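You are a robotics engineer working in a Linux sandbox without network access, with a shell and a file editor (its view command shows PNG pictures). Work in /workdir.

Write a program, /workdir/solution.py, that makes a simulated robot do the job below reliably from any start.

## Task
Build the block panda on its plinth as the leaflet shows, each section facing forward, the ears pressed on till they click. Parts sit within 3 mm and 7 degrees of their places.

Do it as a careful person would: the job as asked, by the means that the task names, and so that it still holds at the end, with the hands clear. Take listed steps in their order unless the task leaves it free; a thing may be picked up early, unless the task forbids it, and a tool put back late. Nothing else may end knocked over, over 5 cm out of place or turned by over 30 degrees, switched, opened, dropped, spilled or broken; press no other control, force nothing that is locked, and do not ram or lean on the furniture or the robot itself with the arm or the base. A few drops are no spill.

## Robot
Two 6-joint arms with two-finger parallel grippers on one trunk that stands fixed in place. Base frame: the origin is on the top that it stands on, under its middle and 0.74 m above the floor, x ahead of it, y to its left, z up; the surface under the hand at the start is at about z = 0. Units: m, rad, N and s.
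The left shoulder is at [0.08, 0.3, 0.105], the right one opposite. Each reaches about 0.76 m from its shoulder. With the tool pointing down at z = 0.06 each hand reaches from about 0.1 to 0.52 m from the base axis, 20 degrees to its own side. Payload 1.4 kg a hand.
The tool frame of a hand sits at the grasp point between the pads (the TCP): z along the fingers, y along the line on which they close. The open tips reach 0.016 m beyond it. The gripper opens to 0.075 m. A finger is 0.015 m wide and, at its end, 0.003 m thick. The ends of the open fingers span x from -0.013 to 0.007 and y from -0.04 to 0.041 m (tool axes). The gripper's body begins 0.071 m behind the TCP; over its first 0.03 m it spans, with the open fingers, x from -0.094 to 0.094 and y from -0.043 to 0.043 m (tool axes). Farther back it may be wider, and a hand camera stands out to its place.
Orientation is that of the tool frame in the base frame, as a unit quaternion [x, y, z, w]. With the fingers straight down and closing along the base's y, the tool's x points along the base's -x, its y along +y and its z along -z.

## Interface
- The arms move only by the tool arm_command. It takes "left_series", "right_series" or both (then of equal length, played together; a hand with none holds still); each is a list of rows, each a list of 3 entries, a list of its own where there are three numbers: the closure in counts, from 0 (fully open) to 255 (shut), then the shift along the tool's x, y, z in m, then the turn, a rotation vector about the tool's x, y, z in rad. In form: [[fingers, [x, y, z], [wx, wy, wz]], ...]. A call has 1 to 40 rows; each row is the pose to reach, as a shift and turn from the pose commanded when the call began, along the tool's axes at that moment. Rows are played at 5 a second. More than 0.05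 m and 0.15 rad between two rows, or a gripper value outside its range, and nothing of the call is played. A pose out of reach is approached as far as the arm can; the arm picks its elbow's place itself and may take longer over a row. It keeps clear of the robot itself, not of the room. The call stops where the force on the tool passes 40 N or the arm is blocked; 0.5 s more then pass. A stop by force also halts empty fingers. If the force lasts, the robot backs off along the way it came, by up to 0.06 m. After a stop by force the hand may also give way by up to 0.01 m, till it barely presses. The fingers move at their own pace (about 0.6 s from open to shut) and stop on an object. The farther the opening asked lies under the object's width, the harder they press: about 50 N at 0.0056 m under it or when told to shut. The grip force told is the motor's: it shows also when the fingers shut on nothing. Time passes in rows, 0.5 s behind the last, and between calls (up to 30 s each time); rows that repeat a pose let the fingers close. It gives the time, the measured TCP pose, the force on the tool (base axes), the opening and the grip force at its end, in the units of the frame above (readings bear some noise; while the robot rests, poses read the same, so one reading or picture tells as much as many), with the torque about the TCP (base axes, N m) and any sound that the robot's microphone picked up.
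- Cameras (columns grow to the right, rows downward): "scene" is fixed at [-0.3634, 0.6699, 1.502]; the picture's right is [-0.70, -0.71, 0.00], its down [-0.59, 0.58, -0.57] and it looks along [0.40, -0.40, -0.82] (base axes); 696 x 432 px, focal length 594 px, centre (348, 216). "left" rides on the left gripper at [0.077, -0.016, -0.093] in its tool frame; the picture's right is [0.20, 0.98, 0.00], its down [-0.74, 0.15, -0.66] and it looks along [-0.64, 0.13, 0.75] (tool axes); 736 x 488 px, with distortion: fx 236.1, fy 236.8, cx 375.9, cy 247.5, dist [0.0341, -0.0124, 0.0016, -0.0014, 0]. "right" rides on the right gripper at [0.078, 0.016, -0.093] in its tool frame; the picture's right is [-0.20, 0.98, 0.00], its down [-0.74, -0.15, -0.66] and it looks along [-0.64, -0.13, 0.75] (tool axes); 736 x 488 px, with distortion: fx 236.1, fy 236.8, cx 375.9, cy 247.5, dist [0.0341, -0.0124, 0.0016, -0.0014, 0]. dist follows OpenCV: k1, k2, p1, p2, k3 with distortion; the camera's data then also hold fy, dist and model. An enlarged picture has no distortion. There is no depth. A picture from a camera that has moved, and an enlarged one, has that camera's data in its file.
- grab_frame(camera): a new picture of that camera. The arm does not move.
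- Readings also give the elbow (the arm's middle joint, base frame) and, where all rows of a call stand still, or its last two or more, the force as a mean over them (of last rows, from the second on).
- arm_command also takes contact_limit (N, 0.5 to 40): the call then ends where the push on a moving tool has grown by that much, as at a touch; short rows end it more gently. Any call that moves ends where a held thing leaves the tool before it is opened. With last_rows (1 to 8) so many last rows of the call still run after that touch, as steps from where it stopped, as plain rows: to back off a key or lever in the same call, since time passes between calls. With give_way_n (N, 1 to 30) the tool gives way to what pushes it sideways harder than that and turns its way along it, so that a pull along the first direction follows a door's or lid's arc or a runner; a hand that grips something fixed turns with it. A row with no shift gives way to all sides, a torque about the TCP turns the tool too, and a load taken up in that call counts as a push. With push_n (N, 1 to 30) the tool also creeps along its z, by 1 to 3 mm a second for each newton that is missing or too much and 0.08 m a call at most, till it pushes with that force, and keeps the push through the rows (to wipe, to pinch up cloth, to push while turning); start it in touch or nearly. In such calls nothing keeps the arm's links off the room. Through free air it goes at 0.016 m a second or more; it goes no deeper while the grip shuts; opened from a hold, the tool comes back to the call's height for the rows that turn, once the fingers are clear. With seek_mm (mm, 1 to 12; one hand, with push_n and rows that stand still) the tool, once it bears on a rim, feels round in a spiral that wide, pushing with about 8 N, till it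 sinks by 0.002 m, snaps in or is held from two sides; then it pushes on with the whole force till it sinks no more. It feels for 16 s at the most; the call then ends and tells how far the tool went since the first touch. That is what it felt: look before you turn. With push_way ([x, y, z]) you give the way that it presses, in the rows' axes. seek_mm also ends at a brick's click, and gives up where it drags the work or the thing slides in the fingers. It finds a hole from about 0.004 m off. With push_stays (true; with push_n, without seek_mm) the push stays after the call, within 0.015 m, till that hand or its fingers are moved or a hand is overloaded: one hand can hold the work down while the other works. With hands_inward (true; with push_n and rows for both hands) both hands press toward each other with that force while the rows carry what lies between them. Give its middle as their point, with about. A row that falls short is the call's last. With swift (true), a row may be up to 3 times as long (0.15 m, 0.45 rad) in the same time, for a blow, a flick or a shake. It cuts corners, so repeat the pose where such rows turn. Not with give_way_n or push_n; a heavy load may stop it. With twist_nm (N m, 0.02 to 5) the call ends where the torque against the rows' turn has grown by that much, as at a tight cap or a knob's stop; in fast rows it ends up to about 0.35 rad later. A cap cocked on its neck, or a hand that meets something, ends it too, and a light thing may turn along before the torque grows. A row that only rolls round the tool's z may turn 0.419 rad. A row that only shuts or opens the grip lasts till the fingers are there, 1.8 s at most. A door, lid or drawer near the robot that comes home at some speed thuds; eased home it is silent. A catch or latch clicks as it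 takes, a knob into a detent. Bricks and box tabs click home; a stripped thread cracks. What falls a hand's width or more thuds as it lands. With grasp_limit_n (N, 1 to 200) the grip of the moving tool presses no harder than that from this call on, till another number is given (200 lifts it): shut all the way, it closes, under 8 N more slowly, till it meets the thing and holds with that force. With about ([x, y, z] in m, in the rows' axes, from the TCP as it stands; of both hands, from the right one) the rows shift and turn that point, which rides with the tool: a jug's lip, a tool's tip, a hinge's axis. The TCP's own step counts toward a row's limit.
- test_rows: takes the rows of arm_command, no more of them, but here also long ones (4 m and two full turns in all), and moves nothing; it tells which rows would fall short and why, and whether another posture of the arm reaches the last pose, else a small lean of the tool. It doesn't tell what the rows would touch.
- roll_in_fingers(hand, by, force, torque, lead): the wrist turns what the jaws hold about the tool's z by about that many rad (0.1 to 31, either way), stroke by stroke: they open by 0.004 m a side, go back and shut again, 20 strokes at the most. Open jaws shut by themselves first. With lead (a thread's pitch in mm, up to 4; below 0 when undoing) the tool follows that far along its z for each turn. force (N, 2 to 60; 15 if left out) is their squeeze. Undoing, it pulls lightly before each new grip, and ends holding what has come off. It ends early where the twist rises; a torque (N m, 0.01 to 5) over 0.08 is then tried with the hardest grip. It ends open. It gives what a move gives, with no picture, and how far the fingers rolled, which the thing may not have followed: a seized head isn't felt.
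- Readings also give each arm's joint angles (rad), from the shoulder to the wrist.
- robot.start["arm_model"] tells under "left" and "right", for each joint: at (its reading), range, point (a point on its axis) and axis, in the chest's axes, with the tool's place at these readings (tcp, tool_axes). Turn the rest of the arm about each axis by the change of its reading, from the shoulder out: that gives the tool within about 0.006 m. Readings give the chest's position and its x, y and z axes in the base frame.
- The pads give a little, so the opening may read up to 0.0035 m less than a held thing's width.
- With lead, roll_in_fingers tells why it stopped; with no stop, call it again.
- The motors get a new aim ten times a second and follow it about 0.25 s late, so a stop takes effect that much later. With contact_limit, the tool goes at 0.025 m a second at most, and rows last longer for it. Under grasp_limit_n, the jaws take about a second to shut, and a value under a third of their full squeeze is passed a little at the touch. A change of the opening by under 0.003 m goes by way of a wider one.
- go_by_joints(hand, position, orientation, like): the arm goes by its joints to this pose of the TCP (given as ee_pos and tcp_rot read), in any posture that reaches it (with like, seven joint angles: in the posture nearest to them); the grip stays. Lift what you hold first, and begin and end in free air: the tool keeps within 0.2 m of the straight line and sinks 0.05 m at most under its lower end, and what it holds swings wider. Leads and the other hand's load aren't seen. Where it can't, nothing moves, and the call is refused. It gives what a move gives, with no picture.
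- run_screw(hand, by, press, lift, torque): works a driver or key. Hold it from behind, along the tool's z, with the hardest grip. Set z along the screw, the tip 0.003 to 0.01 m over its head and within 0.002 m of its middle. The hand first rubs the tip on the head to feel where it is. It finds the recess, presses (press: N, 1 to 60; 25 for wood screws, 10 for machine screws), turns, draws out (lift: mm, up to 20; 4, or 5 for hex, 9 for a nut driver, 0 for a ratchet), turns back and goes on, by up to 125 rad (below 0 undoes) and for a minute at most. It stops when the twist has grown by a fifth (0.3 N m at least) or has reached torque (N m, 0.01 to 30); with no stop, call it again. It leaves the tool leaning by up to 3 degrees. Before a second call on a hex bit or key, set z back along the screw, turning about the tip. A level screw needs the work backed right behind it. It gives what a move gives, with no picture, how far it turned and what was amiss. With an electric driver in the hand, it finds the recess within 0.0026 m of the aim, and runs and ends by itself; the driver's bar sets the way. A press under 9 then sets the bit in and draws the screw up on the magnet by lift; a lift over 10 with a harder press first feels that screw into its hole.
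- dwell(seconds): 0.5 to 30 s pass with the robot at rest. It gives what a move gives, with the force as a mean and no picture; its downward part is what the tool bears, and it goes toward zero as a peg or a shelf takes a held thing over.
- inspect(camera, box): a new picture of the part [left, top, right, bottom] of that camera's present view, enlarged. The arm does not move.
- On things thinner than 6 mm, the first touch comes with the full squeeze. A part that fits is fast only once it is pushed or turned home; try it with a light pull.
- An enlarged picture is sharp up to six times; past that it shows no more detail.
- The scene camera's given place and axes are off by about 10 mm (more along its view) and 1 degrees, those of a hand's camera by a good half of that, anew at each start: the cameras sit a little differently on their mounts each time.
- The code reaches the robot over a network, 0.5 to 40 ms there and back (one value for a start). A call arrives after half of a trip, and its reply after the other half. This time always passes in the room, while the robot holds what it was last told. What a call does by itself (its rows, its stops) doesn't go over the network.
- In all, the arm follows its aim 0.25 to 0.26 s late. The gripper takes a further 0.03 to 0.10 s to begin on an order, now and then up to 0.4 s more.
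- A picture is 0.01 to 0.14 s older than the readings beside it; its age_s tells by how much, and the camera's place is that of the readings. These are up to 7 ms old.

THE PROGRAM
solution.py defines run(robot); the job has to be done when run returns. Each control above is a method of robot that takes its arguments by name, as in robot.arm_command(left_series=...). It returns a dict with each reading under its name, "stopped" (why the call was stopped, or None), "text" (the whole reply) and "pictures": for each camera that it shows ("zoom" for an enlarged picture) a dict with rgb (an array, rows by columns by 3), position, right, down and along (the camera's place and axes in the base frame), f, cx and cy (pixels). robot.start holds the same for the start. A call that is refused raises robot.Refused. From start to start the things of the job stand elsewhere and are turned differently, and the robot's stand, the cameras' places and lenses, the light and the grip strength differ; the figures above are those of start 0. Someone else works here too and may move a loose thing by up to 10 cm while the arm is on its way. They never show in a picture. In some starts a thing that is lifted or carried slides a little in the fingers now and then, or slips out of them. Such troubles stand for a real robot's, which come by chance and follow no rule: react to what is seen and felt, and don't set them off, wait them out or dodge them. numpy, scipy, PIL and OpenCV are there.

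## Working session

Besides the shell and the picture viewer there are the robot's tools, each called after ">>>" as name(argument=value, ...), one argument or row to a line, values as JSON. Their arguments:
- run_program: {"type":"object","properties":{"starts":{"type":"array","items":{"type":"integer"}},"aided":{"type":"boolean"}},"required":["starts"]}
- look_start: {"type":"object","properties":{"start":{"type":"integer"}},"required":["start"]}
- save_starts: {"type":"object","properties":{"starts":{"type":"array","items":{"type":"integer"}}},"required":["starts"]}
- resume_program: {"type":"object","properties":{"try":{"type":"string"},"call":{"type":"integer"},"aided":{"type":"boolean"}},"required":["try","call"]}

Start 0 reads:
time: 0.0
left_ee_pos: [0.3999, 0.2975, 0.1158]
left_tcp_rot: [-0.001, 1.0, -0.002, 0.004]
left_ft_force: [-0.9, 0.6, -0.7]
left_ft_torque: [0.01, 0.0, 0.0]
left_finger_gap: 0.0751
left_finger_force: 0.0
left_joint angles: [0.003, 0.431, 0.0, 1.335, 1.37, 1.567, 0.005]
left_elbow: [0.19, 0.299, 0.3449]
right_ee_pos: [0.3981, -0.298, 0.1306]
right_tcp_rot: [0.002, 1.0, 0.002, 0.0]
right_ft_force: [0.0, 0.1, 0.1]
right_ft_torque: [0.02, 0.0, -0.01]
right_finger_gap: 0.0751
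right_finger_force: 0.1
right_joint angles: [0.003, 0.435, 0.0, 1.272, 1.435, 1.567, 0.007]
right_elbow: [0.191, -0.299, 0.3449]
chest position: [-0.0, 0.0001, 0.105]
chest axes: [[1.0, 0.0, 0.0], [0.0, 1.0, 0.0], [0.0, 0.0, 1.0]]
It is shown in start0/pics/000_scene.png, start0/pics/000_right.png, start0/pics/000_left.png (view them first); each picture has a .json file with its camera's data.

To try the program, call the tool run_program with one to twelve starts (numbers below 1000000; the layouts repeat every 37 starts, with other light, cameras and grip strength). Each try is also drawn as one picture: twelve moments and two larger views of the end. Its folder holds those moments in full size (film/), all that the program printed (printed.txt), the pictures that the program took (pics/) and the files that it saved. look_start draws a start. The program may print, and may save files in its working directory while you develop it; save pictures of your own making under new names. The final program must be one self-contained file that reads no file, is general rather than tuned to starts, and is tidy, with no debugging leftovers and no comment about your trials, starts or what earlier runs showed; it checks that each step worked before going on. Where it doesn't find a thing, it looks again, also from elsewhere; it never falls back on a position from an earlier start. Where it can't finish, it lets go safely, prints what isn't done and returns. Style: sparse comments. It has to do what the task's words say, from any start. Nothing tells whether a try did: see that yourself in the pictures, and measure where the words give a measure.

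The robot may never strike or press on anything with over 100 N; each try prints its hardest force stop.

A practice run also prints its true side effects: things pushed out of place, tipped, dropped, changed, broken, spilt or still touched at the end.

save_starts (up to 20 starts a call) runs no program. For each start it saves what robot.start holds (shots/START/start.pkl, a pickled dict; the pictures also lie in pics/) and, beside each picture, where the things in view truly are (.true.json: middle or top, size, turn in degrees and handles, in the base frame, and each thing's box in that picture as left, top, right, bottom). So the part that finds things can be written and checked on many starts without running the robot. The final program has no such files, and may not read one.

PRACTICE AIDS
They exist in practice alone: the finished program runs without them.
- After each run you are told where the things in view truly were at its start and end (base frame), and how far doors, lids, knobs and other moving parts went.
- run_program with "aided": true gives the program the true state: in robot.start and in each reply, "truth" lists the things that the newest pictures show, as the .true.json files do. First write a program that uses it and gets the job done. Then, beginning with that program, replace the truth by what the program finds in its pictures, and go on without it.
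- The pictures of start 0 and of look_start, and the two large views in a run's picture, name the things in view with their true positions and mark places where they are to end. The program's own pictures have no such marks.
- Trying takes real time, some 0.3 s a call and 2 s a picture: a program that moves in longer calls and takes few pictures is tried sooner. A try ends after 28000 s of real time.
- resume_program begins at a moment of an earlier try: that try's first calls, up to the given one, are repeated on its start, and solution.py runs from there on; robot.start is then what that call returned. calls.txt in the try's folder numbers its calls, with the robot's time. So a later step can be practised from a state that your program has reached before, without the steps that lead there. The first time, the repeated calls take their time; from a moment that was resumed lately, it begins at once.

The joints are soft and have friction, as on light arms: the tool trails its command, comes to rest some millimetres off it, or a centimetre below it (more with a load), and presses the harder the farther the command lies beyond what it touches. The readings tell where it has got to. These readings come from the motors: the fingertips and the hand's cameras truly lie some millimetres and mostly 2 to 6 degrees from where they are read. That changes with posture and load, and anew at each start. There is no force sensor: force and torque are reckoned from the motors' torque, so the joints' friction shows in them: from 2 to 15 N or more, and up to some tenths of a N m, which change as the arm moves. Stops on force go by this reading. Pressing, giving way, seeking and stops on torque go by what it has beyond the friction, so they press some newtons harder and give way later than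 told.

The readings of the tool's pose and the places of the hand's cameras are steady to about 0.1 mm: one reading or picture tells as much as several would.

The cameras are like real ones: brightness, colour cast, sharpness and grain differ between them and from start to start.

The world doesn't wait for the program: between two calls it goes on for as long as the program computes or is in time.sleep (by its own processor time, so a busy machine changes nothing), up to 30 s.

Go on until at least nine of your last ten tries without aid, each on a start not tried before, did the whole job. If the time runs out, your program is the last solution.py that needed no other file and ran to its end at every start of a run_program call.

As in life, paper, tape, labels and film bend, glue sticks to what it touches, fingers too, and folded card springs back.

```bash
cd /workdir; ls -laR . | head -50; cat start0/pics/*.json; nproc; free -g; python3 -V
```

```text
.:
total 16
drwxr-xr-x  4 agent agent 4096 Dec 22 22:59 .
drwxr-xr-x 22 root  root  4096 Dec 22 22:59 ..
drwxr-xr-x  2 agent agent 4096 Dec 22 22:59 pics
drwxr-xr-x  3 agent agent 4096 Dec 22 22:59 start0

./pics:
total 8
drwxr-xr-x 2 agent agent 4096 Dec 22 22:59 .
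drwxr-xr-x 4 agent agent 4096 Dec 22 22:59 ..

./start0:
total 12
drwxr-xr-x 3 agent agent 4096 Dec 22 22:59 .
drwxr-xr-x 4 agent agent 4096 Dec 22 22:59 ..
drwxr-xr-x 2 agent agent 4096 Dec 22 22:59 pics

./start0/pics:
total 1280
drwxr-xr-x 2 agent agent   4096 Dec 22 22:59 .
drwxr-xr-x 3 agent agent   4096 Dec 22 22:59 ..
-rw-r--r-- 1 agent agent    276 Jan  1  1970 000_left.json
-rw-r--r-- 1 agent agent 401019 Jan  1  1970 000_left.png
-rw-r--r-- 1 agent agent    277 Jan  1  1970 000_right.json
-rw-r--r-- 1 agent agent 454917 Jan  1  1970 000_right.png
-rw-r--r-- 1 agent agent    197 Jan  1  1970 000_scene.json
-rw-r--r-- 1 agent agent 428162 Jan  1  1970 000_scene.png
{"position": [0.3227, 0.2802, 0.2088], "right": [-0.2054, 0.9786, -0.0042], "down": [0.7333, 0.1567, 0.6617], "along": [0.6482, 0.1328, -0.7498], "f": 236.1, "cx": 375.9, "cy": 247.5, "fy": 236.8, "dist": [0.0341, -0.0124, 0.0016, -0.0014, 0], "model": "radial", "age_s": 0.1}{"position": [0.3203, -0.2815, 0.2236], "right": [0.2049, 0.9788, 0.0041], "down": [0.737, -0.1571, 0.6573], "along": [0.644, -0.1317, -0.7536], "f": 236.1, "cx": 375.9, "cy": 247.5, "fy": 236.8, "dist": [0.0341, -0.0124, 0.0016, -0.0014, 0], "model": "radial", "age_s": 0.099}{"position": [-0.3634, 0.6699, 1.502], "right": [-0.7002, -0.714, 0.0], "down": [-0.588, 0.5767, -0.5671], "along": [0.4049, -0.3971, -0.8236], "f": 593.5, "cx": 348.0, "cy": 216.0, "age_s": 0.108}2
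               total        used        free      shared  buff/cache   available
Mem:               3           0           3           0           0           3
Swap:              0           0           0
Python 3.13.15
```

View /workdir/start0/pics/000_scene.png

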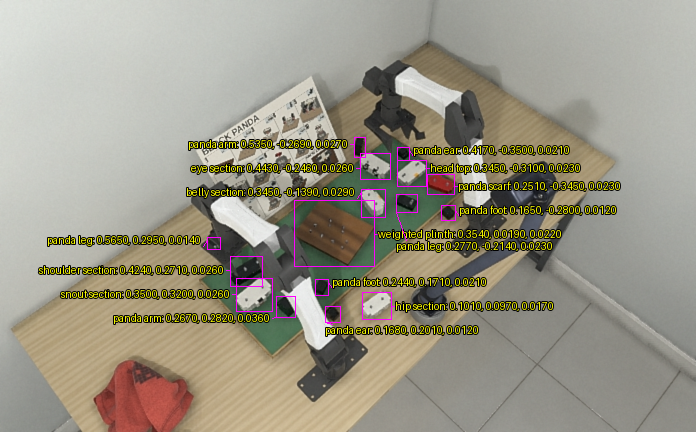

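View /workdir/start0/pics/000_right.png

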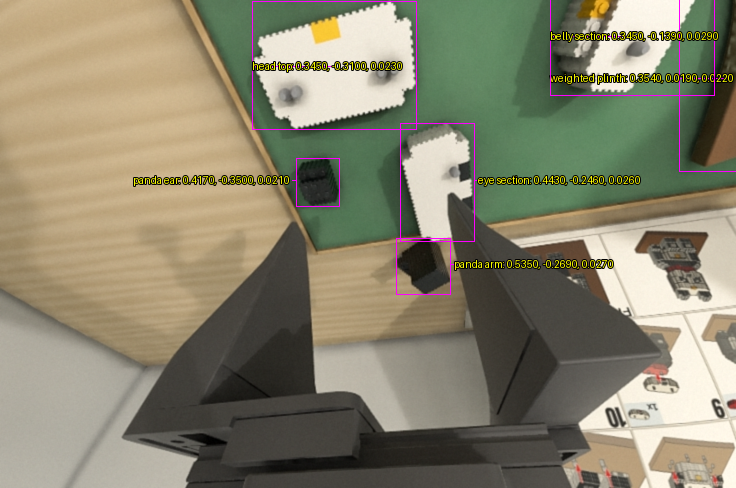

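View /workdir/start0/pics/000_left.png

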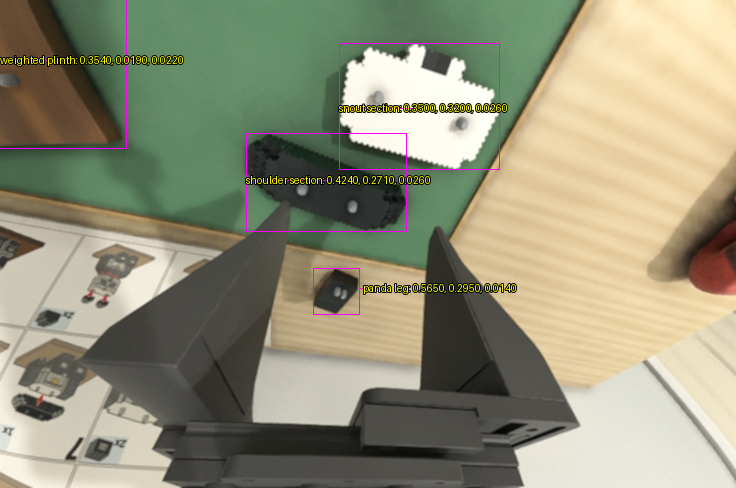

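>>> save_starts(
  starts=[0,1,2,3,4,5,6,7,8,9,10,11,12,13,14,15,16,17,18,19],
)

```text
shots/0: start.pkl, pics/000_scene.true.json, pics/000_right.true.json, pics/000_left.true.json
shots/1: start.pkl, pics/000_scene.true.json, pics/000_right.true.json, pics/000_left.true.json
shots/2: start.pkl, pics/000_scene.true.json, pics/000_right.true.json, pics/000_left.true.json
shots/3: start.pkl, pics/000_scene.true.json, pics/000_right.true.json, pics/000_left.true.json
shots/4: start.pkl, pics/000_scene.true.json, pics/000_right.true.json, pics/000_left.true.json
shots/5: start.pkl, pics/000_scene.true.json, pics/000_right.true.json, pics/000_left.true.json
shots/6: start.pkl, pics/000_scene.true.json, pics/000_right.true.json, pics/000_left.true.json
shots/7: start.pkl, pics/000_scene.true.json, pics/000_right.true.json, pics/000_left.true.json
shots/8: start.pkl, pics/000_scene.true.json, pics/000_right.true.json, pics/000_left.true.json
shots/9: start.pkl, pics/000_scene.true.json, pics/000_right.true.json, pics/000_left.true.json
shots/10: start.pkl, pics/000_scene.true.json, pics/000_right.true.json, pics/000_left.true.json
shots/11: start.pkl, pics/000_scene.true.json, pics/000_right.true.json, pics/000_left.true.json
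shots/12: start.pkl, pics/000_scene.true.json, pics/000_right.true.json, pics/000_left.true.json
shots/13: start.pkl, pics/000_scene.true.json, pics/000_right.true.json, pics/000_left.true.json
shots/14: start.pkl, pics/000_scene.true.json, pics/000_right.true.json, pics/000_left.true.json
shots/15: start.pkl, pics/000_scene.true.json, pics/000_right.true.json, pics/000_left.true.json
shots/16: start.pkl, pics/000_scene.true.json, pics/000_right.true.json, pics/000_left.true.json
shots/17: start.pkl, pics/000_scene.true.json, pics/000_right.true.json, pics/000_left.true.json
shots/18: start.pkl, pics/000_scene.true.json, pics/000_right.true.json, pics/000_left.true.json
shots/19: start.pkl, pics/000_scene.true.json, pics/000_right.true.json, pics/000_left.true.json
```

```bash
cd /workdir; ls -R shots | head -40; ls pics | head; cat shots/0/*/*scene*.true.json 2>/dev/null; pip list 2>/dev/null
```

```text
shots:
0
1
10
11
12
13
14
15
16
17
18
19
2
3
4
5
6
7
8
9

shots/0:
pics
start.pkl

shots/0/pics:
000_left.json
000_left.png
000_left.true.json
000_right.json
000_right.png
000_right.true.json
000_scene.json
000_scene.png
000_scene.true.json

shots/1:
pics
start.pkl
{"time_s": 0.0, "things": [{"name": "weighted plinth", "centre": [0.354, 0.019, 0.022], "size": [0.19, 0.15, 0.025], "yaw": 14.0, "tilt": 0, "foot_top_z": [0.009, 0.034], "box": [294, 200, 374, 266]}, {"name": "hip section", "centre": [0.101, 0.097, 0.017], "size": [0.08, 0.04, 0.033], "yaw": -96.0, "tilt": 0, "foot_top_z": [0.0, 0.033], "box": [362, 292, 391, 319]}, {"name": "belly section", "centre": [0.345, -0.139, 0.029], "size": [0.08, 0.048, 0.039], "yaw": -12.0, "tilt": 0, "foot_top_z": [0.009, 0.048], "box": [361, 189, 385, 217]}, {"name": "panda arm", "centre": [0.267, 0.282, 0.036], "size": [0.024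, 0.048, 0.054], "yaw": 93.0, "tilt": 0, "foot_top_z": [0.009, 0.063], "box": [276, 296, 295, 317]}, {"name": "panda leg", "centre": [0.565, 0.295, 0.014], "size": [0.032, 0.056, 0.027], "yaw": -108.0, "tilt": 0, "foot_top_z": [0.0, 0.027], "box": [207, 237, 220, 249]}, {"name": "panda foot", "centre": [0.244, 0.171, 0.021], "size": [0.032, 0.024, 0.024], "yaw": 111.0, "tilt": 0, "foot_top_z": [0.009, 0.033], "box": [315, 279, 328, 295]}, {"name": "panda arm", "centre": [0.535, -0.269, 0.027], "size": [0.024, 0.048, 0.054], "yaw": 33.0, "tilt": 0, "foot_top_z": [0.0, 0.054], "box": [354, 137, 365, 157]}, {"name": "panda leg", "centre": [0.277, -0.214, 0.023], "size": [0.032, 0.056, 0.027], "yaw": -73.0, "tilt": 0, "foot_top_z": [0.009, 0.036], "box": [396, 194, 417, 212]}, {"name": "panda foot", "centre": [0.165, -0.28, 0.012], "size": [0.032, 0.024, 0.024], "yaw": -6.0, "tilt": 0, "foot_top_z": [0.0, 0.024], "box": [441, 205, 455, 220]}, {"name": "shoulder section", "centre": [0.424, 0.271, 0.026], "size": [0.128, 0.04, 0.033], "yaw": 83.0, "tilt": 0, "foot_top_z": [0.009, 0.042], "box": [230, 256, 262, 286]}, {"name": "panda scarf", "centre": [0.251, -0.345, 0.023], "size": [0.08, 0.048, 0.027], "yaw": 21.0, "tilt": 0, "foot_top_z": [0.009, 0.036], "box": [427, 174, 454, 194]}, {"name": "snout section", "centre": [0.35, 0.32, 0.026], "size": [0.096, 0.056, 0.033], "yaw": -90.0, "tilt": 0, "foot_top_z": [0.009, 0.042], "box": [236, 278, 272, 311]}, {"name": "eye section", "centre": [0.443, -0.246, 0.026], "size": [0.096, 0.048, 0.033], "yaw": -173.0, "tilt": 0, "foot_top_z": [0.009, 0.042], "box": [360, 153, 390, 179]}, {"name": "head top", "centre": [0.345, -0.31, 0.023], "size": [0.096, 0.048, 0.027], "yaw": -90.0, "tilt": 0, "foot_top_z": [0.009, 0.036], "box": [397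, 160, 426, 186]}, {"name": "panda ear", "centre": [0.168, 0.201, 0.012], "size": [0.032, 0.024, 0.024], "yaw": -175.0, "tilt": 0, "foot_top_z": [0.0, 0.024], "box": [325, 306, 340, 322]}, {"name": "panda ear", "centre": [0.417, -0.35, 0.021], "size": [0.032, 0.024, 0.024], "yaw": 179.0, "tilt": 0, "foot_top_z": [0.009, 0.033], "box": [397, 147, 409, 160]}]}
```

```bash
cd /workdir; python3 -c "
import cv2,numpy as np
ims=[cv2.imread(f'shots/{i}/pics/000_scene.png') for i in range(1,7)]
cv2.imwrite('m.png',np.vstack([np.hstack(ims[0:2]),np.hstack(ims[2:4]),np.hstack(ims[4:6])]))
"
```

```text
(no output)
```

View /workdir/m.png

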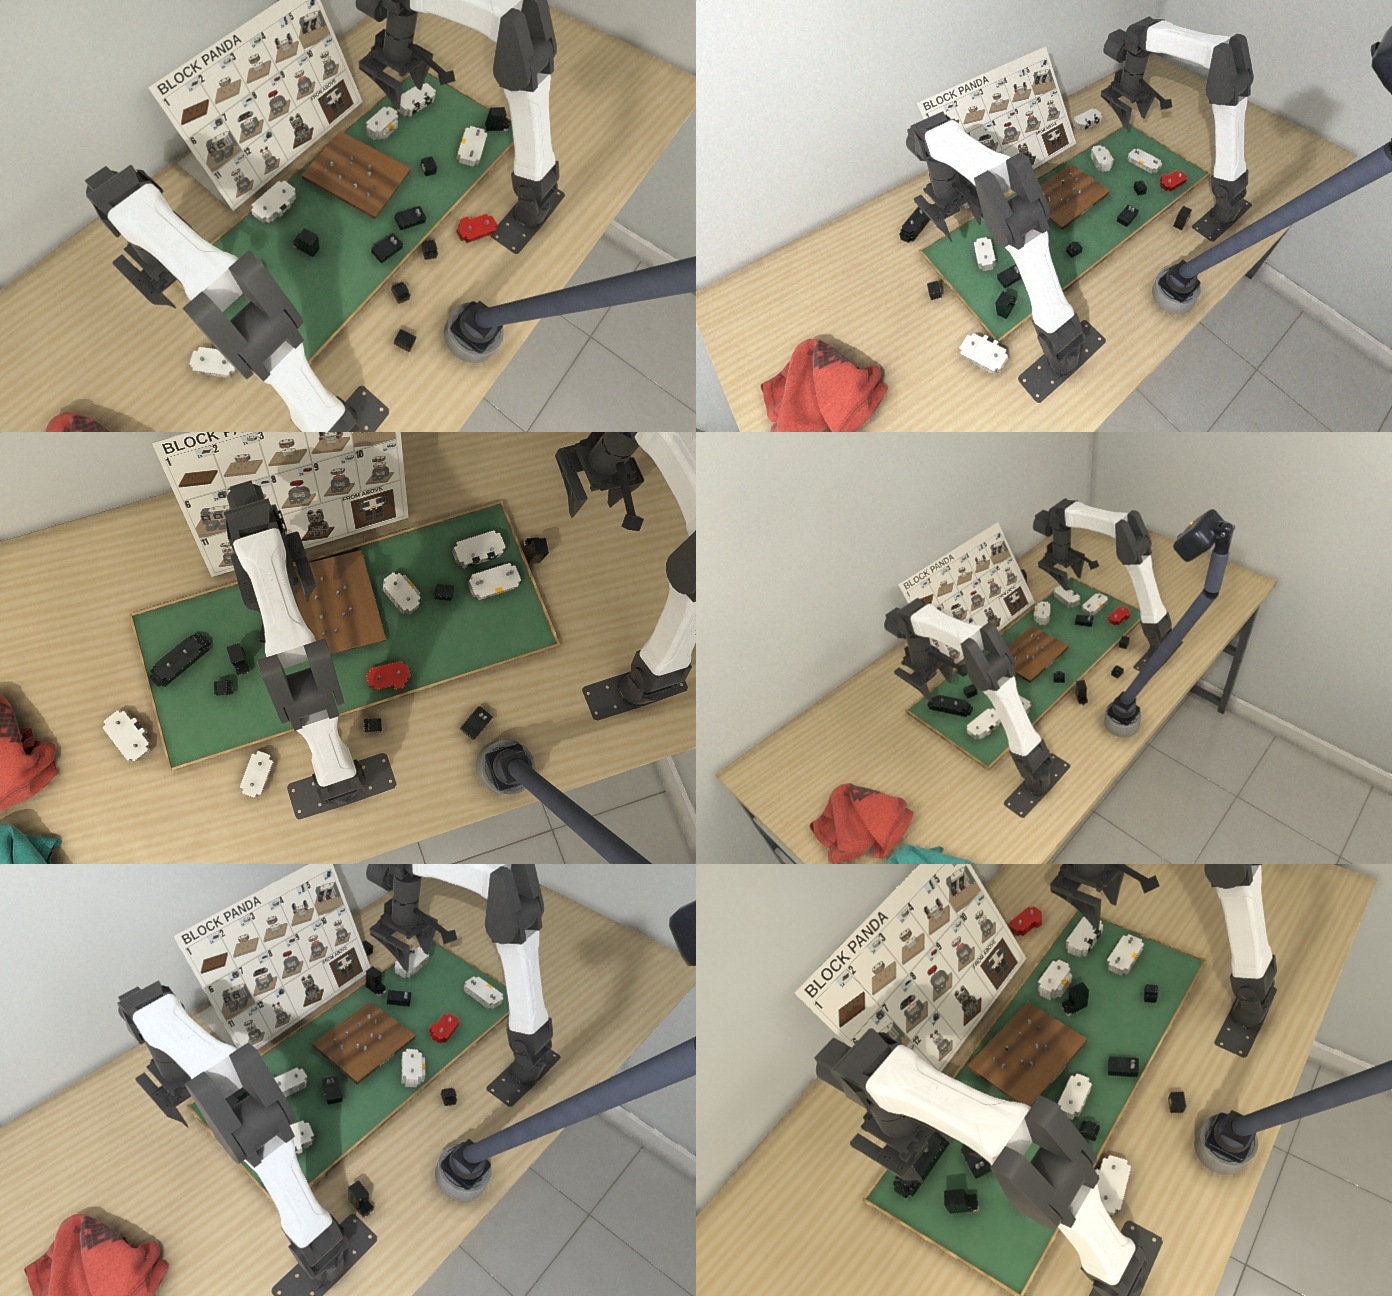

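```bash
cd /workdir; cat > solution.py <<'E'
import numpy as np, cv2
def run(robot):
    for b in ([140,0,370,215],[150,40,270,140],[240,5,360,105],[170,110,290,210],[250,55,370,155],[295,125,415,220]):
        r=robot.inspect(camera='scene',box=b)
        print(r['text'], {k:(v if k!='rgb' else v.shape) for k,v in r['pictures']['zoom'].items()})
    print(robot.start['truth'])
    print([m for m in dir(robot) if not m.startswith('_')])
E
python3 - <<'E'
import json
for i in range(20):
    t=json.load(open(f'/workdir/shots/{i}/pics/000_scene.true.json'))['things']
    print(i,len(t),[(x['name'][:9],x['centre'],x['yaw']) for x in t if 'plinth' in x['name']], {x['name'] for x in t if 'panda' not in x['name'] and 'section' not in x['name']}, max(x['tilt'] for x in t))
E
```

```text
0 16 [('weighted ', [0.354, 0.019, 0.022], 14.0)] {'weighted plinth', 'head top'} 0
1 16 [('weighted ', [0.396, -0.127, 0.023], 9.0)] {'weighted plinth', 'head top'} 1
2 16 [('weighted ', [0.384, -0.021, 0.022], -88.0)] {'weighted plinth', 'head top'} 0
3 16 [('weighted ', [0.397, 0.202, 0.022], -3.0)] {'weighted plinth', 'green project board', 'head top'} 0
4 16 [('weighted ', [0.365, -0.045, 0.022], -90.0)] {'weighted plinth', 'head top'} 0
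5 16 [('weighted ', [0.365, -0.095, 0.022], -90.0)] {'weighted plinth', 'green project board', 'head top'} 0
6 16 [('weighted ', [0.402, 0.01, 0.022], -98.0)] {'weighted plinth', 'green project board', 'head top'} 0
7 16 [('weighted ', [0.32, 0.226, 0.022], 87.0)] {'weighted plinth', 'head top'} 0
8 16 [('weighted ', [0.365, -0.045, 0.022], -90.0)] {'weighted plinth', 'green project board', 'head top'} 90
9 16 [('weighted ', [0.381, -0.024, 0.022], -89.0)] {'weighted plinth', 'head top'} 0
10 16 [('weighted ', [0.365, 0.205, 0.022], -90.0)] {'weighted plinth', 'head top'} 0
11 16 [('weighted ', [0.361, 0.061, 0.022], -85.0)] {'weighted plinth', 'head top'} 0
12 16 [('weighted ', [0.323, 0.138, 0.022], -90.0)] {'weighted plinth', 'head top'} 0
13 16 [('weighted ', [0.312, 0.224, 0.022], -1.0)] {'weighted plinth', 'green project board', 'head top'} 0
14 16 [('weighted ', [0.365, 0.005, 0.022], -90.0)] {'weighted plinth', 'green project board', 'head top'} 0
15 16 [('weighted ', [0.386, -0.007, 0.022], 165.0)] {'weighted plinth', 'green project board', 'head top'} 0
16 16 [('weighted ', [0.365, 0.205, 0.022], -90.0)] {'weighted plinth', 'green project board', 'head top'} 0
17 16 [('weighted ', [0.362, -0.034, 0.022], 86.0)] {'weighted plinth', 'head top'} 5
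18 16 [('weighted ', [0.365, 0.105, 0.022], -90.0)] {'weighted plinth', 'head top'} 0
19 16 [('weighted ', [0.365, -0.095, 0.022], -90.0)] {'weighted plinth', 'head top'} 0
```

>>> run_program(
  starts=[1],
  aided=true,
)

```text
start 1: the program ran to its end; ended at 0 s after 6 calls; force stops 0; side effects: none; picture: runs/002_start1/film.png
truly, at the start (base frame, m): weighted plinth middle [0.396, -0.127, 0.023], turned 9.0 degrees; hip section middle [0.312, 0.35, 0.017], turned -146.0 degrees; belly section middle [0.44, -0.27, 0.029], turned -90.0 degrees; panda arm middle [0.354, 0.074, 0.036], turned 101.0 degrees; panda leg middle [0.228, -0.03, 0.023], turned -10.0 degrees; panda foot middle [0.084, 0.092, 0.012], turned 13.0 degrees; panda arm middle [0.244, -0.451, 0.036], turned -46.0 degrees; panda leg middle [0.237, -0.116, 0.023], turned -28.0 degrees; panda foot middle [0.288, -0.246, 0.021], turned 150.0 degrees; shoulder section middle [0.395, 0.225, 0.026], turned 87.0 degrees; panda scarf middle [0.125, -0.195, 0.014], turned 63.0 degrees; snout section middle [0.471, 0.047, 0.026], turned -89.0 degrees; eye section middle [0.433, -0.384, 0.026], turned -100.0 degrees; head top middle [0.251, -0.359, 0.023], turned 112.0 degrees; panda ear middle [0.149, 0.023, 0.012], turned 155.0 degrees; panda ear middle [0.164, -0.088, 0.012], turned 141.0 degrees
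truly, at the end (base frame, m): weighted plinth middle [0.396, -0.127, 0.023], turned 9.0 degrees; hip section middle [0.312, 0.35, 0.017], turned -146.0 degrees; belly section middle [0.44, -0.27, 0.029], turned -90.0 degrees; panda arm middle [0.354, 0.074, 0.036], turned 101.0 degrees; panda leg middle [0.228, -0.03, 0.023], turned -10.0 degrees; panda foot middle [0.084, 0.092, 0.012], turned 13.0 degrees; panda arm middle [0.244, -0.451, 0.036], turned -46.0 degrees; panda leg middle [0.237, -0.116, 0.023], turned -28.0 degrees; panda foot middle [0.288, -0.246, 0.021], turned 150.0 degrees; shoulder section middle [0.395, 0.225, 0.026], turned 87.0 degrees; panda scarf middle [0.125, -0.195, 0.014], turned 63.0 degrees; snout section middle [0.471, 0.047, 0.026], turned -89.0 degrees; eye section middle [0.433, -0.384, 0.026], turned -100.0 degrees; head top middle [0.251, -0.359, 0.023], turned 112.0 degrees; panda ear middle [0.149, 0.023, 0.012], turned 155.0 degrees; panda ear middle [0.164, -0.088, 0.012], turned 141.0 degrees
.7397, -0.6729,  0.    ]), 'down': array([-0.5801,  0.6377, -0.5068]), 'along': array([ 0.341 , -0.3749, -0.8621]), 'f': 2282.9, 'cx': 316.2, 'cy': 413.8, 'age_s': 0.08, 'rgb': (432, 696, 3)}
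[{'name': 'weighted plinth', 'centre': [0.396, -0.127, 0.023], 'size': [0.19, 0.15, 0.025], 'yaw': 9.0, 'tilt': 1, 'foot_top_z': [0.009, 0.036]}, {'name': 'hip section', 'centre': [0.312, 0.35, 0.017], 'size': [0.08, 0.04, 0.033], 'yaw': -146.0, 'tilt': 0, 'foot_top_z': [0.0, 0.033]}, {'name': 'belly section', 'centre': [0.44, -0.27, 0.029], 'size': [0.08, 0.048, 0.039], 'yaw': -90.0, 'tilt': 0, 'foot_top_z': [0.009, 0.048]}, {'name': 'panda arm', 'centre': [0.354, 0.074, 0.036], 'size': [0.024, 0.048, 0.054], 'yaw': 101.0, 'tilt': 0, 'foot_top_z': [0.009, 0.063]}, {'name': 'panda leg', 'centre': [0.228, -0.03, 0.023], 'size': [0.032, 0.056, 0.027], 'yaw': -10.0, 'tilt': 0, 'foot_top_z': [0.009, 0.036]}, {'name': 'panda foot', 'centre': [0.084, 0.092, 0.012], 'size': [0.032, 0.024, 0.024], 'yaw': 13.0, 'tilt': 0, 'foot_top_z': [0.0, 0.024]}, {'name': 'panda arm', 'centre': [0.244, -0.451, 0.036], 'size': [0.024, 0.048, 0.054], 'yaw': -46.0, 'tilt': 0, 'foot_top_z': [0.009, 0.063]}, {'name': 'panda leg', 'centre': [0.237, -0.116, 0.023], 'size': [0.032, 0.056, 0.027], 'yaw': -28.0, 'tilt': 0, 'foot_top_z': [0.009, 0.036]}, {'name': 'panda foot', 'centre': [0.288, -0.246, 0.021], 'size': [0.032, 0.024, 0.024], 'yaw': 150.0, 'tilt': 0, 'foot_top_z': [0.009, 0.033]}, {'name': 'shoulder section', 'centre': [0.395, 0.225, 0.026], 'size': [0.128, 0.04, 0.033], 'yaw': 87.0, 'tilt': 0, 'foot_top_z': [0.009, 0.042]}, {'name': 'panda scarf', 'centre': [0.125, -0.195, 0.014], 'size': [0.08, 0.048, 0.027], 'yaw': 63.0, 'tilt': 0, 'foot_top_z': [0.0, 0.027]}, {'name': 'snout section', 'centre': [0.471, 0.047, 0.026], 'size': [0.096, 0.056, 0.033], 'yaw': -89.0, 'tilt': 0, 'foot_top_z': [0.009, 0.042]}, {'name': 'eye section', 'centre': [0.433, -0.384, 0.026], 'size': [0.096, 0.048, 0.033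], 'yaw': -100.0, 'tilt': 0, 'foot_top_z': [0.009, 0.042]}, {'name': 'head top', 'centre': [0.251, -0.359, 0.023], 'size': [0.096, 0.048, 0.027], 'yaw': 112.0, 'tilt': 0, 'foot_top_z': [0.009, 0.036]}, {'name': 'panda ear', 'centre': [0.149, 0.023, 0.012], 'size': [0.032, 0.024, 0.024], 'yaw': 155.0, 'tilt': 0, 'foot_top_z': [0.0, 0.024]}, {'name': 'panda ear', 'centre': [0.164, -0.088, 0.012], 'size': [0.032, 0.024, 0.024], 'yaw': 141.0, 'tilt': 0, 'foot_top_z': [0.0, 0.024]}]
['Refused', 'start']
```

```bash
cd /workdir; ls -R runs/002_start1 | head -50; cat runs/002_start1/calls.txt; head -c 1500 runs/002_start1/printed.txt
```

```text
runs/002_start1:
calls.txt
film
film.png
pics
printed.txt
solution.py

runs/002_start1/film:
00_0s.png
01_0s.png
02_0s.png
03_0s.png
04_0s.png
05_0s.png
06_0s.png
07_0s.png
08_0s.png
09_0s.png
10_0s.png
11_0s.png

runs/002_start1/pics:
000_left.json
000_left.png
000_right.json
000_right.png
000_scene.json
000_scene.png
001_zoom.json
001_zoom.png
002_zoom.json
002_zoom.png
003_zoom.json
003_zoom.png
004_zoom.json
004_zoom.png
005_zoom.json
005_zoom.png
006_zoom.json
006_zoom.png
1 0.1 s inspect
2 0.1 s inspect
3 0.1 s inspect
4 0.1 s inspect
5 0.1 s inspect
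6 0.2 s inspect
2.01 times; it has an f, cx and cy of its own {'position': array([-0.0302,  0.3597,  0.9222]), 'right': array([-0.7397, -0.6729,  0.    ]), 'down': array([-0.5801,  0.6377, -0.5068]), 'along': array([ 0.341 , -0.3749, -0.8621]), 'f': 1008.7, 'cx': 534.9, 'cy': 434.0, 'age_s': 0.056, 'rgb': (432, 696, 3)}
4.32 times; it has an f, cx and cy of its own {'position': array([-0.0302,  0.3597,  0.9222]), 'right': array([-0.7397, -0.6729,  0.    ]), 'down': array([-0.5801,  0.6377, -0.5068]), 'along': array([ 0.341 , -0.3749, -0.8621]), 'f': 2168.8, 'cx': 944.2, 'cy': 760.3, 'age_s': 0.076, 'rgb': (432, 696, 3)}
4.32 times; it has an f, cx and cy of its own {'position': array([-0.0302,  0.3597,  0.9222]), 'right': array([-0.7397, -0.6729,  0.    ]), 'down': array([-0.5801,  0.6377, -0.5068]), 'along': array([ 0.341 , -0.3749, -0.8621]), 'f': 2168.8, 'cx': 555.4, 'cy': 911.5, 'age_s': 0.086, 'rgb': (432, 696, 3)}
4.32 times; it has an f, cx and cy of its own {'position': array([-0.0302,  0.3597,  0.9222]), 'right': array([-0.7397, -0.6729,  0.    ]), 'down': array([-0.5801,  0.6377, -0.5068]), 'along': array([ 0.341 , -0.3749, -0.8621]), 'f': 2168.8, 'cx': 857.8, 'cy': 457.9, 'age_s': 0.05, 'rgb': (432, 696, 3)}
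4.32 times; it has an f, cx and cy of its own {'position': array([-0.0302,  0.3597,  0.9222]), 'right': array([-0.7397, -0.6729,  0.    ]), 'down': array([-0.5801,  0.6377, -0.5068]), 'along': array([ 0.341 , -0.3749, -0.8621]), 'f': 2168.8, 'cx': 512.2, 'cy': 695.5, 'age_s': 
```

View /workdir/runs/002_start1/film.png

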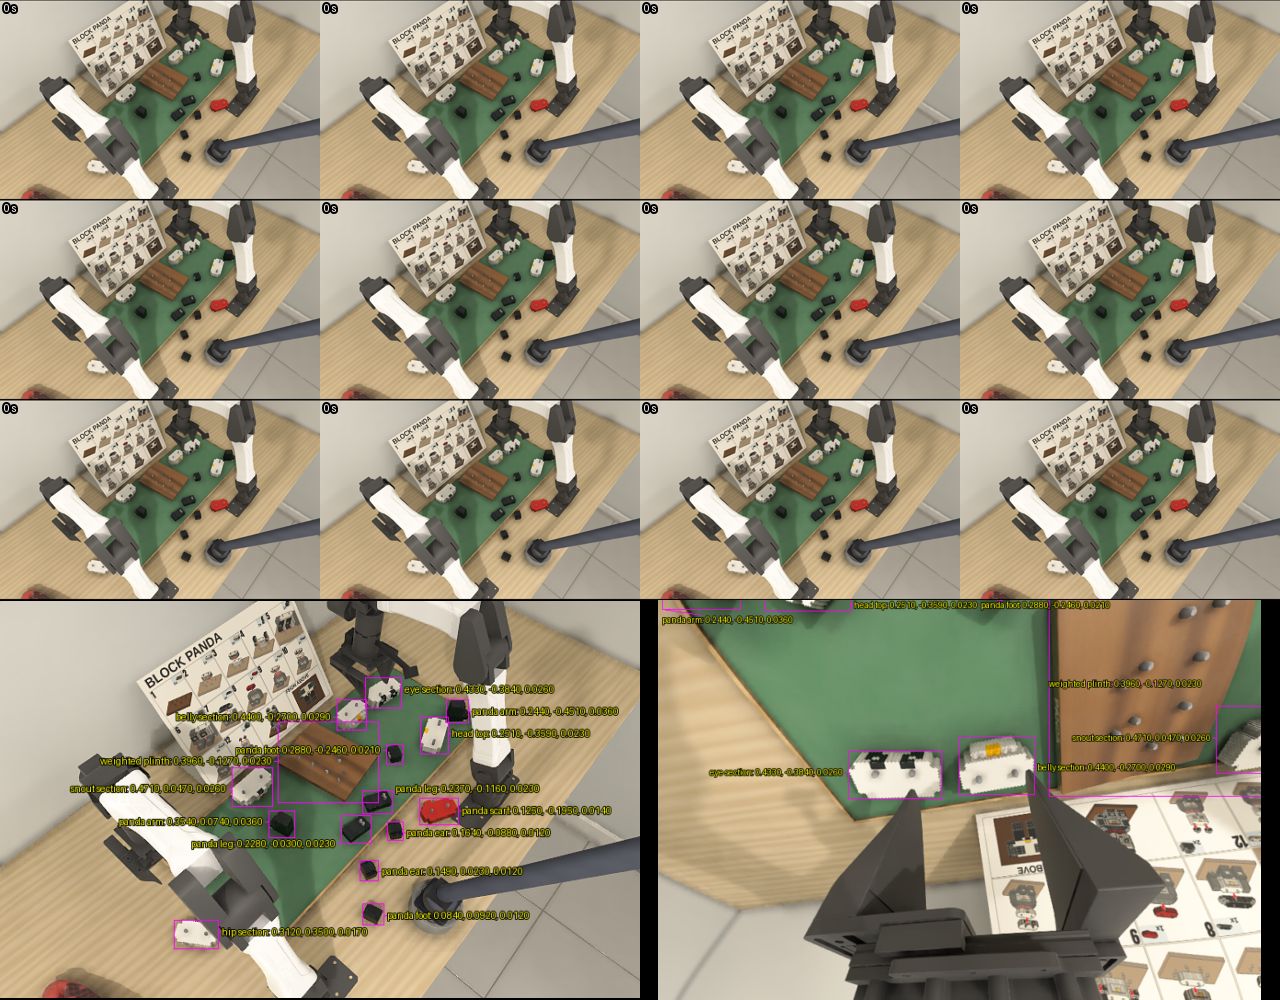

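```bash
cd /workdir; python3 -c "
import cv2,numpy as np
ims=[cv2.imread(f'runs/002_start1/pics/00{i}_zoom.png') for i in range(1,7)]
cv2.imwrite('m.png',np.vstack([np.hstack(ims[0:2]),np.hstack(ims[2:4]),np.hstack(ims[4:6])]))
"
```

```text
(no output)
```

View /workdir/m.png

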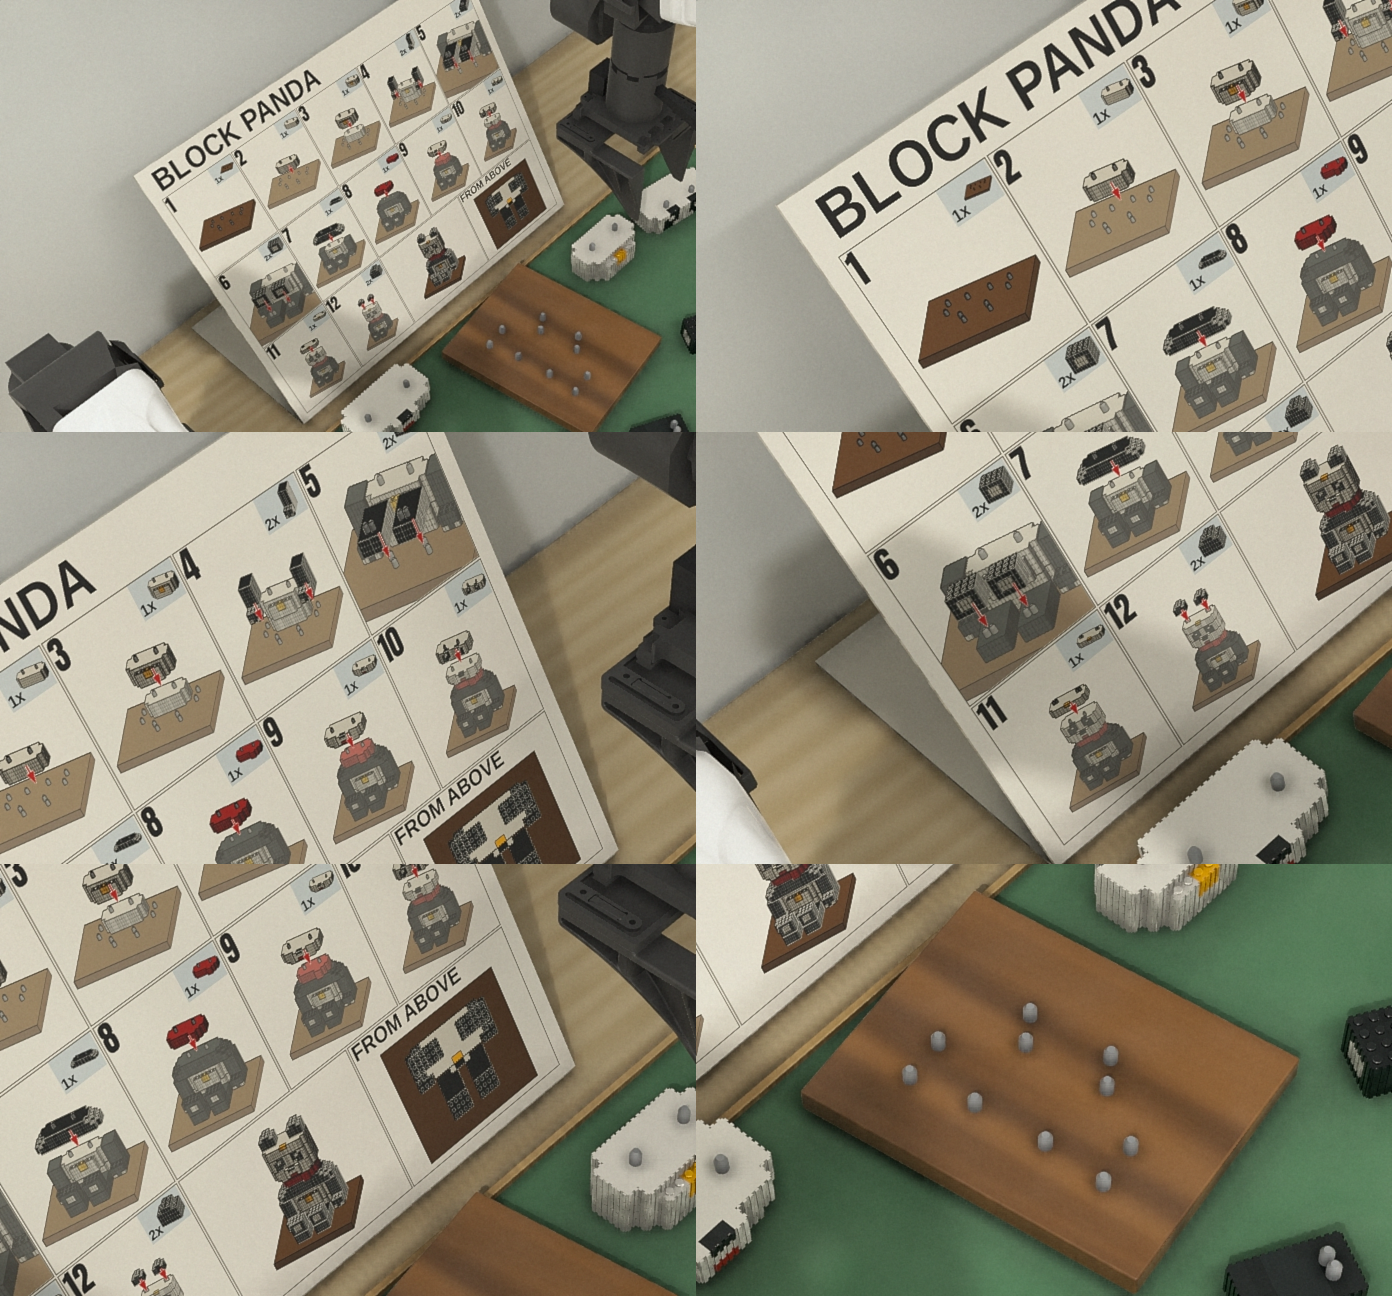

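```bash
cd /workdir; python3 - <<'E'
import json,cv2,numpy as np
tiles=[]
for i in range(20):
    t=json.load(open(f'/workdir/shots/{i}/pics/000_scene.true.json'))['things']
    im=np.full((330,480,3),255,np.uint8)
    def P(x,y): return (int(240-y*400),int(300-x*400))
    for x in t:
        if x['tilt']>0: print(i,x)
        if 'board' in x['name']: print(i,x)
        c=np.array(x['centre'][:2]);a=np.radians(x['yaw']);R=np.array([[np.cos(a),-np.sin(a)],[np.sin(a),np.cos(a)]])
        s=np.array(x['size'][:2])/2
        pts=[P(*(c+R@(s*k))) for k in ([1,1],[1,-1],[-1,-1],[-1,1])]
        cv2.polylines(im,[np.array(pts)],True,(0,0,255) if x['tilt']>2 else (0,0,0),1)
        cv2.line(im,P(*c),P(*(c+R@[0,-s[1]*1.3])),(255,0,0),1)
        n=x['name'].replace('panda ','')[:3]
        cv2.putText(im,n,P(*c),0,0.35,(0,120,0),1)
    for y in (.3,-.3):
        cv2.circle(im,P(.06,y),14,(128,128,128),-1); cv2.circle(im,P(.06,y),200,(200,200,200),1)
    cv2.putText(im,f'{i} n={len(t)}',(5,20),0,0.6,(0,0,0),1)
    cv2.rectangle(im,(0,0),(479,329),(0,0,0),1)
    tiles.append(im)
cv2.imwrite('m.png',np.vstack([np.hstack(tiles[i*4:i*4+4]) for i in range(5)]))
E
```

```text
1 {'name': 'weighted plinth', 'centre': [0.396, -0.127, 0.023], 'size': [0.19, 0.15, 0.025], 'yaw': 9.0, 'tilt': 1, 'foot_top_z': [0.009, 0.036], 'box': [302, 131, 411, 219]}
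3 {'name': 'green project board', 'centre': [0.345, 0.205, 0.007], 'size': [0.79, 0.32, 0.013], 'yaw': -90.0, 'tilt': 0, 'foot_top_z': [0.0, 0.013], 'box': [129, 69, 560, 339]}
5 {'name': 'green project board', 'centre': [0.345, -0.095, 0.007], 'size': [0.79, 0.32, 0.013], 'yaw': -90.0, 'tilt': 0, 'foot_top_z': [0.0, 0.013], 'box': [186, 75, 510, 345]}
6 {'name': 'green project board', 'centre': [0.345, 0.005, 0.007], 'size': [0.79, 0.32, 0.013], 'yaw': -90.0, 'tilt': 0, 'foot_top_z': [0.0, 0.013], 'box': [166, 45, 511, 432]}
8 {'name': 'panda arm', 'centre': [0.134, 0.203, 0.012], 'size': [0.024, 0.048, 0.054], 'yaw': 39.0, 'tilt': 90, 'foot_top_z': [0.0, 0.024], 'box': [338, 313, 369, 340]}
8 {'name': 'green project board', 'centre': [0.345, -0.045, 0.007], 'size': [0.79, 0.32, 0.013], 'yaw': -90.0, 'tilt': 0, 'foot_top_z': [0.0, 0.013], 'box': [198, 96, 510, 359]}
13 {'name': 'green project board', 'centre': [0.295, 0.255, 0.007], 'size': [0.79, 0.32, 0.013], 'yaw': -90.0, 'tilt': 0, 'foot_top_z': [0.0, 0.013], 'box': [202, 132, 532, 432]}
14 {'name': 'green project board', 'centre': [0.345, 0.005, 0.007], 'size': [0.79, 0.32, 0.013], 'yaw': -90.0, 'tilt': 0, 'foot_top_z': [0.0, 0.013], 'box': [169, 155, 507, 404]}
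15 {'name': 'green project board', 'centre': [0.345, -0.095, 0.007], 'size': [0.79, 0.32, 0.013], 'yaw': -90.0, 'tilt': 0, 'foot_top_z': [0.0, 0.013], 'box': [257, 221, 443, 300]}
16 {'name': 'green project board', 'centre': [0.345, 0.205, 0.007], 'size': [0.79, 0.32, 0.013], 'yaw': -90.0, 'tilt': 0, 'foot_top_z': [0.0, 0.013], 'box': [12, 185, 455, 387]}
17 {'name': 'snout section', 'centre': [0.177, 0.39, 0.02], 'size': [0.096, 0.056, 0.033], 'yaw': 50.0, 'tilt': 5, 'foot_top_z': [-0.001, 0.041], 'box': [283, 301, 320, 327]}
```

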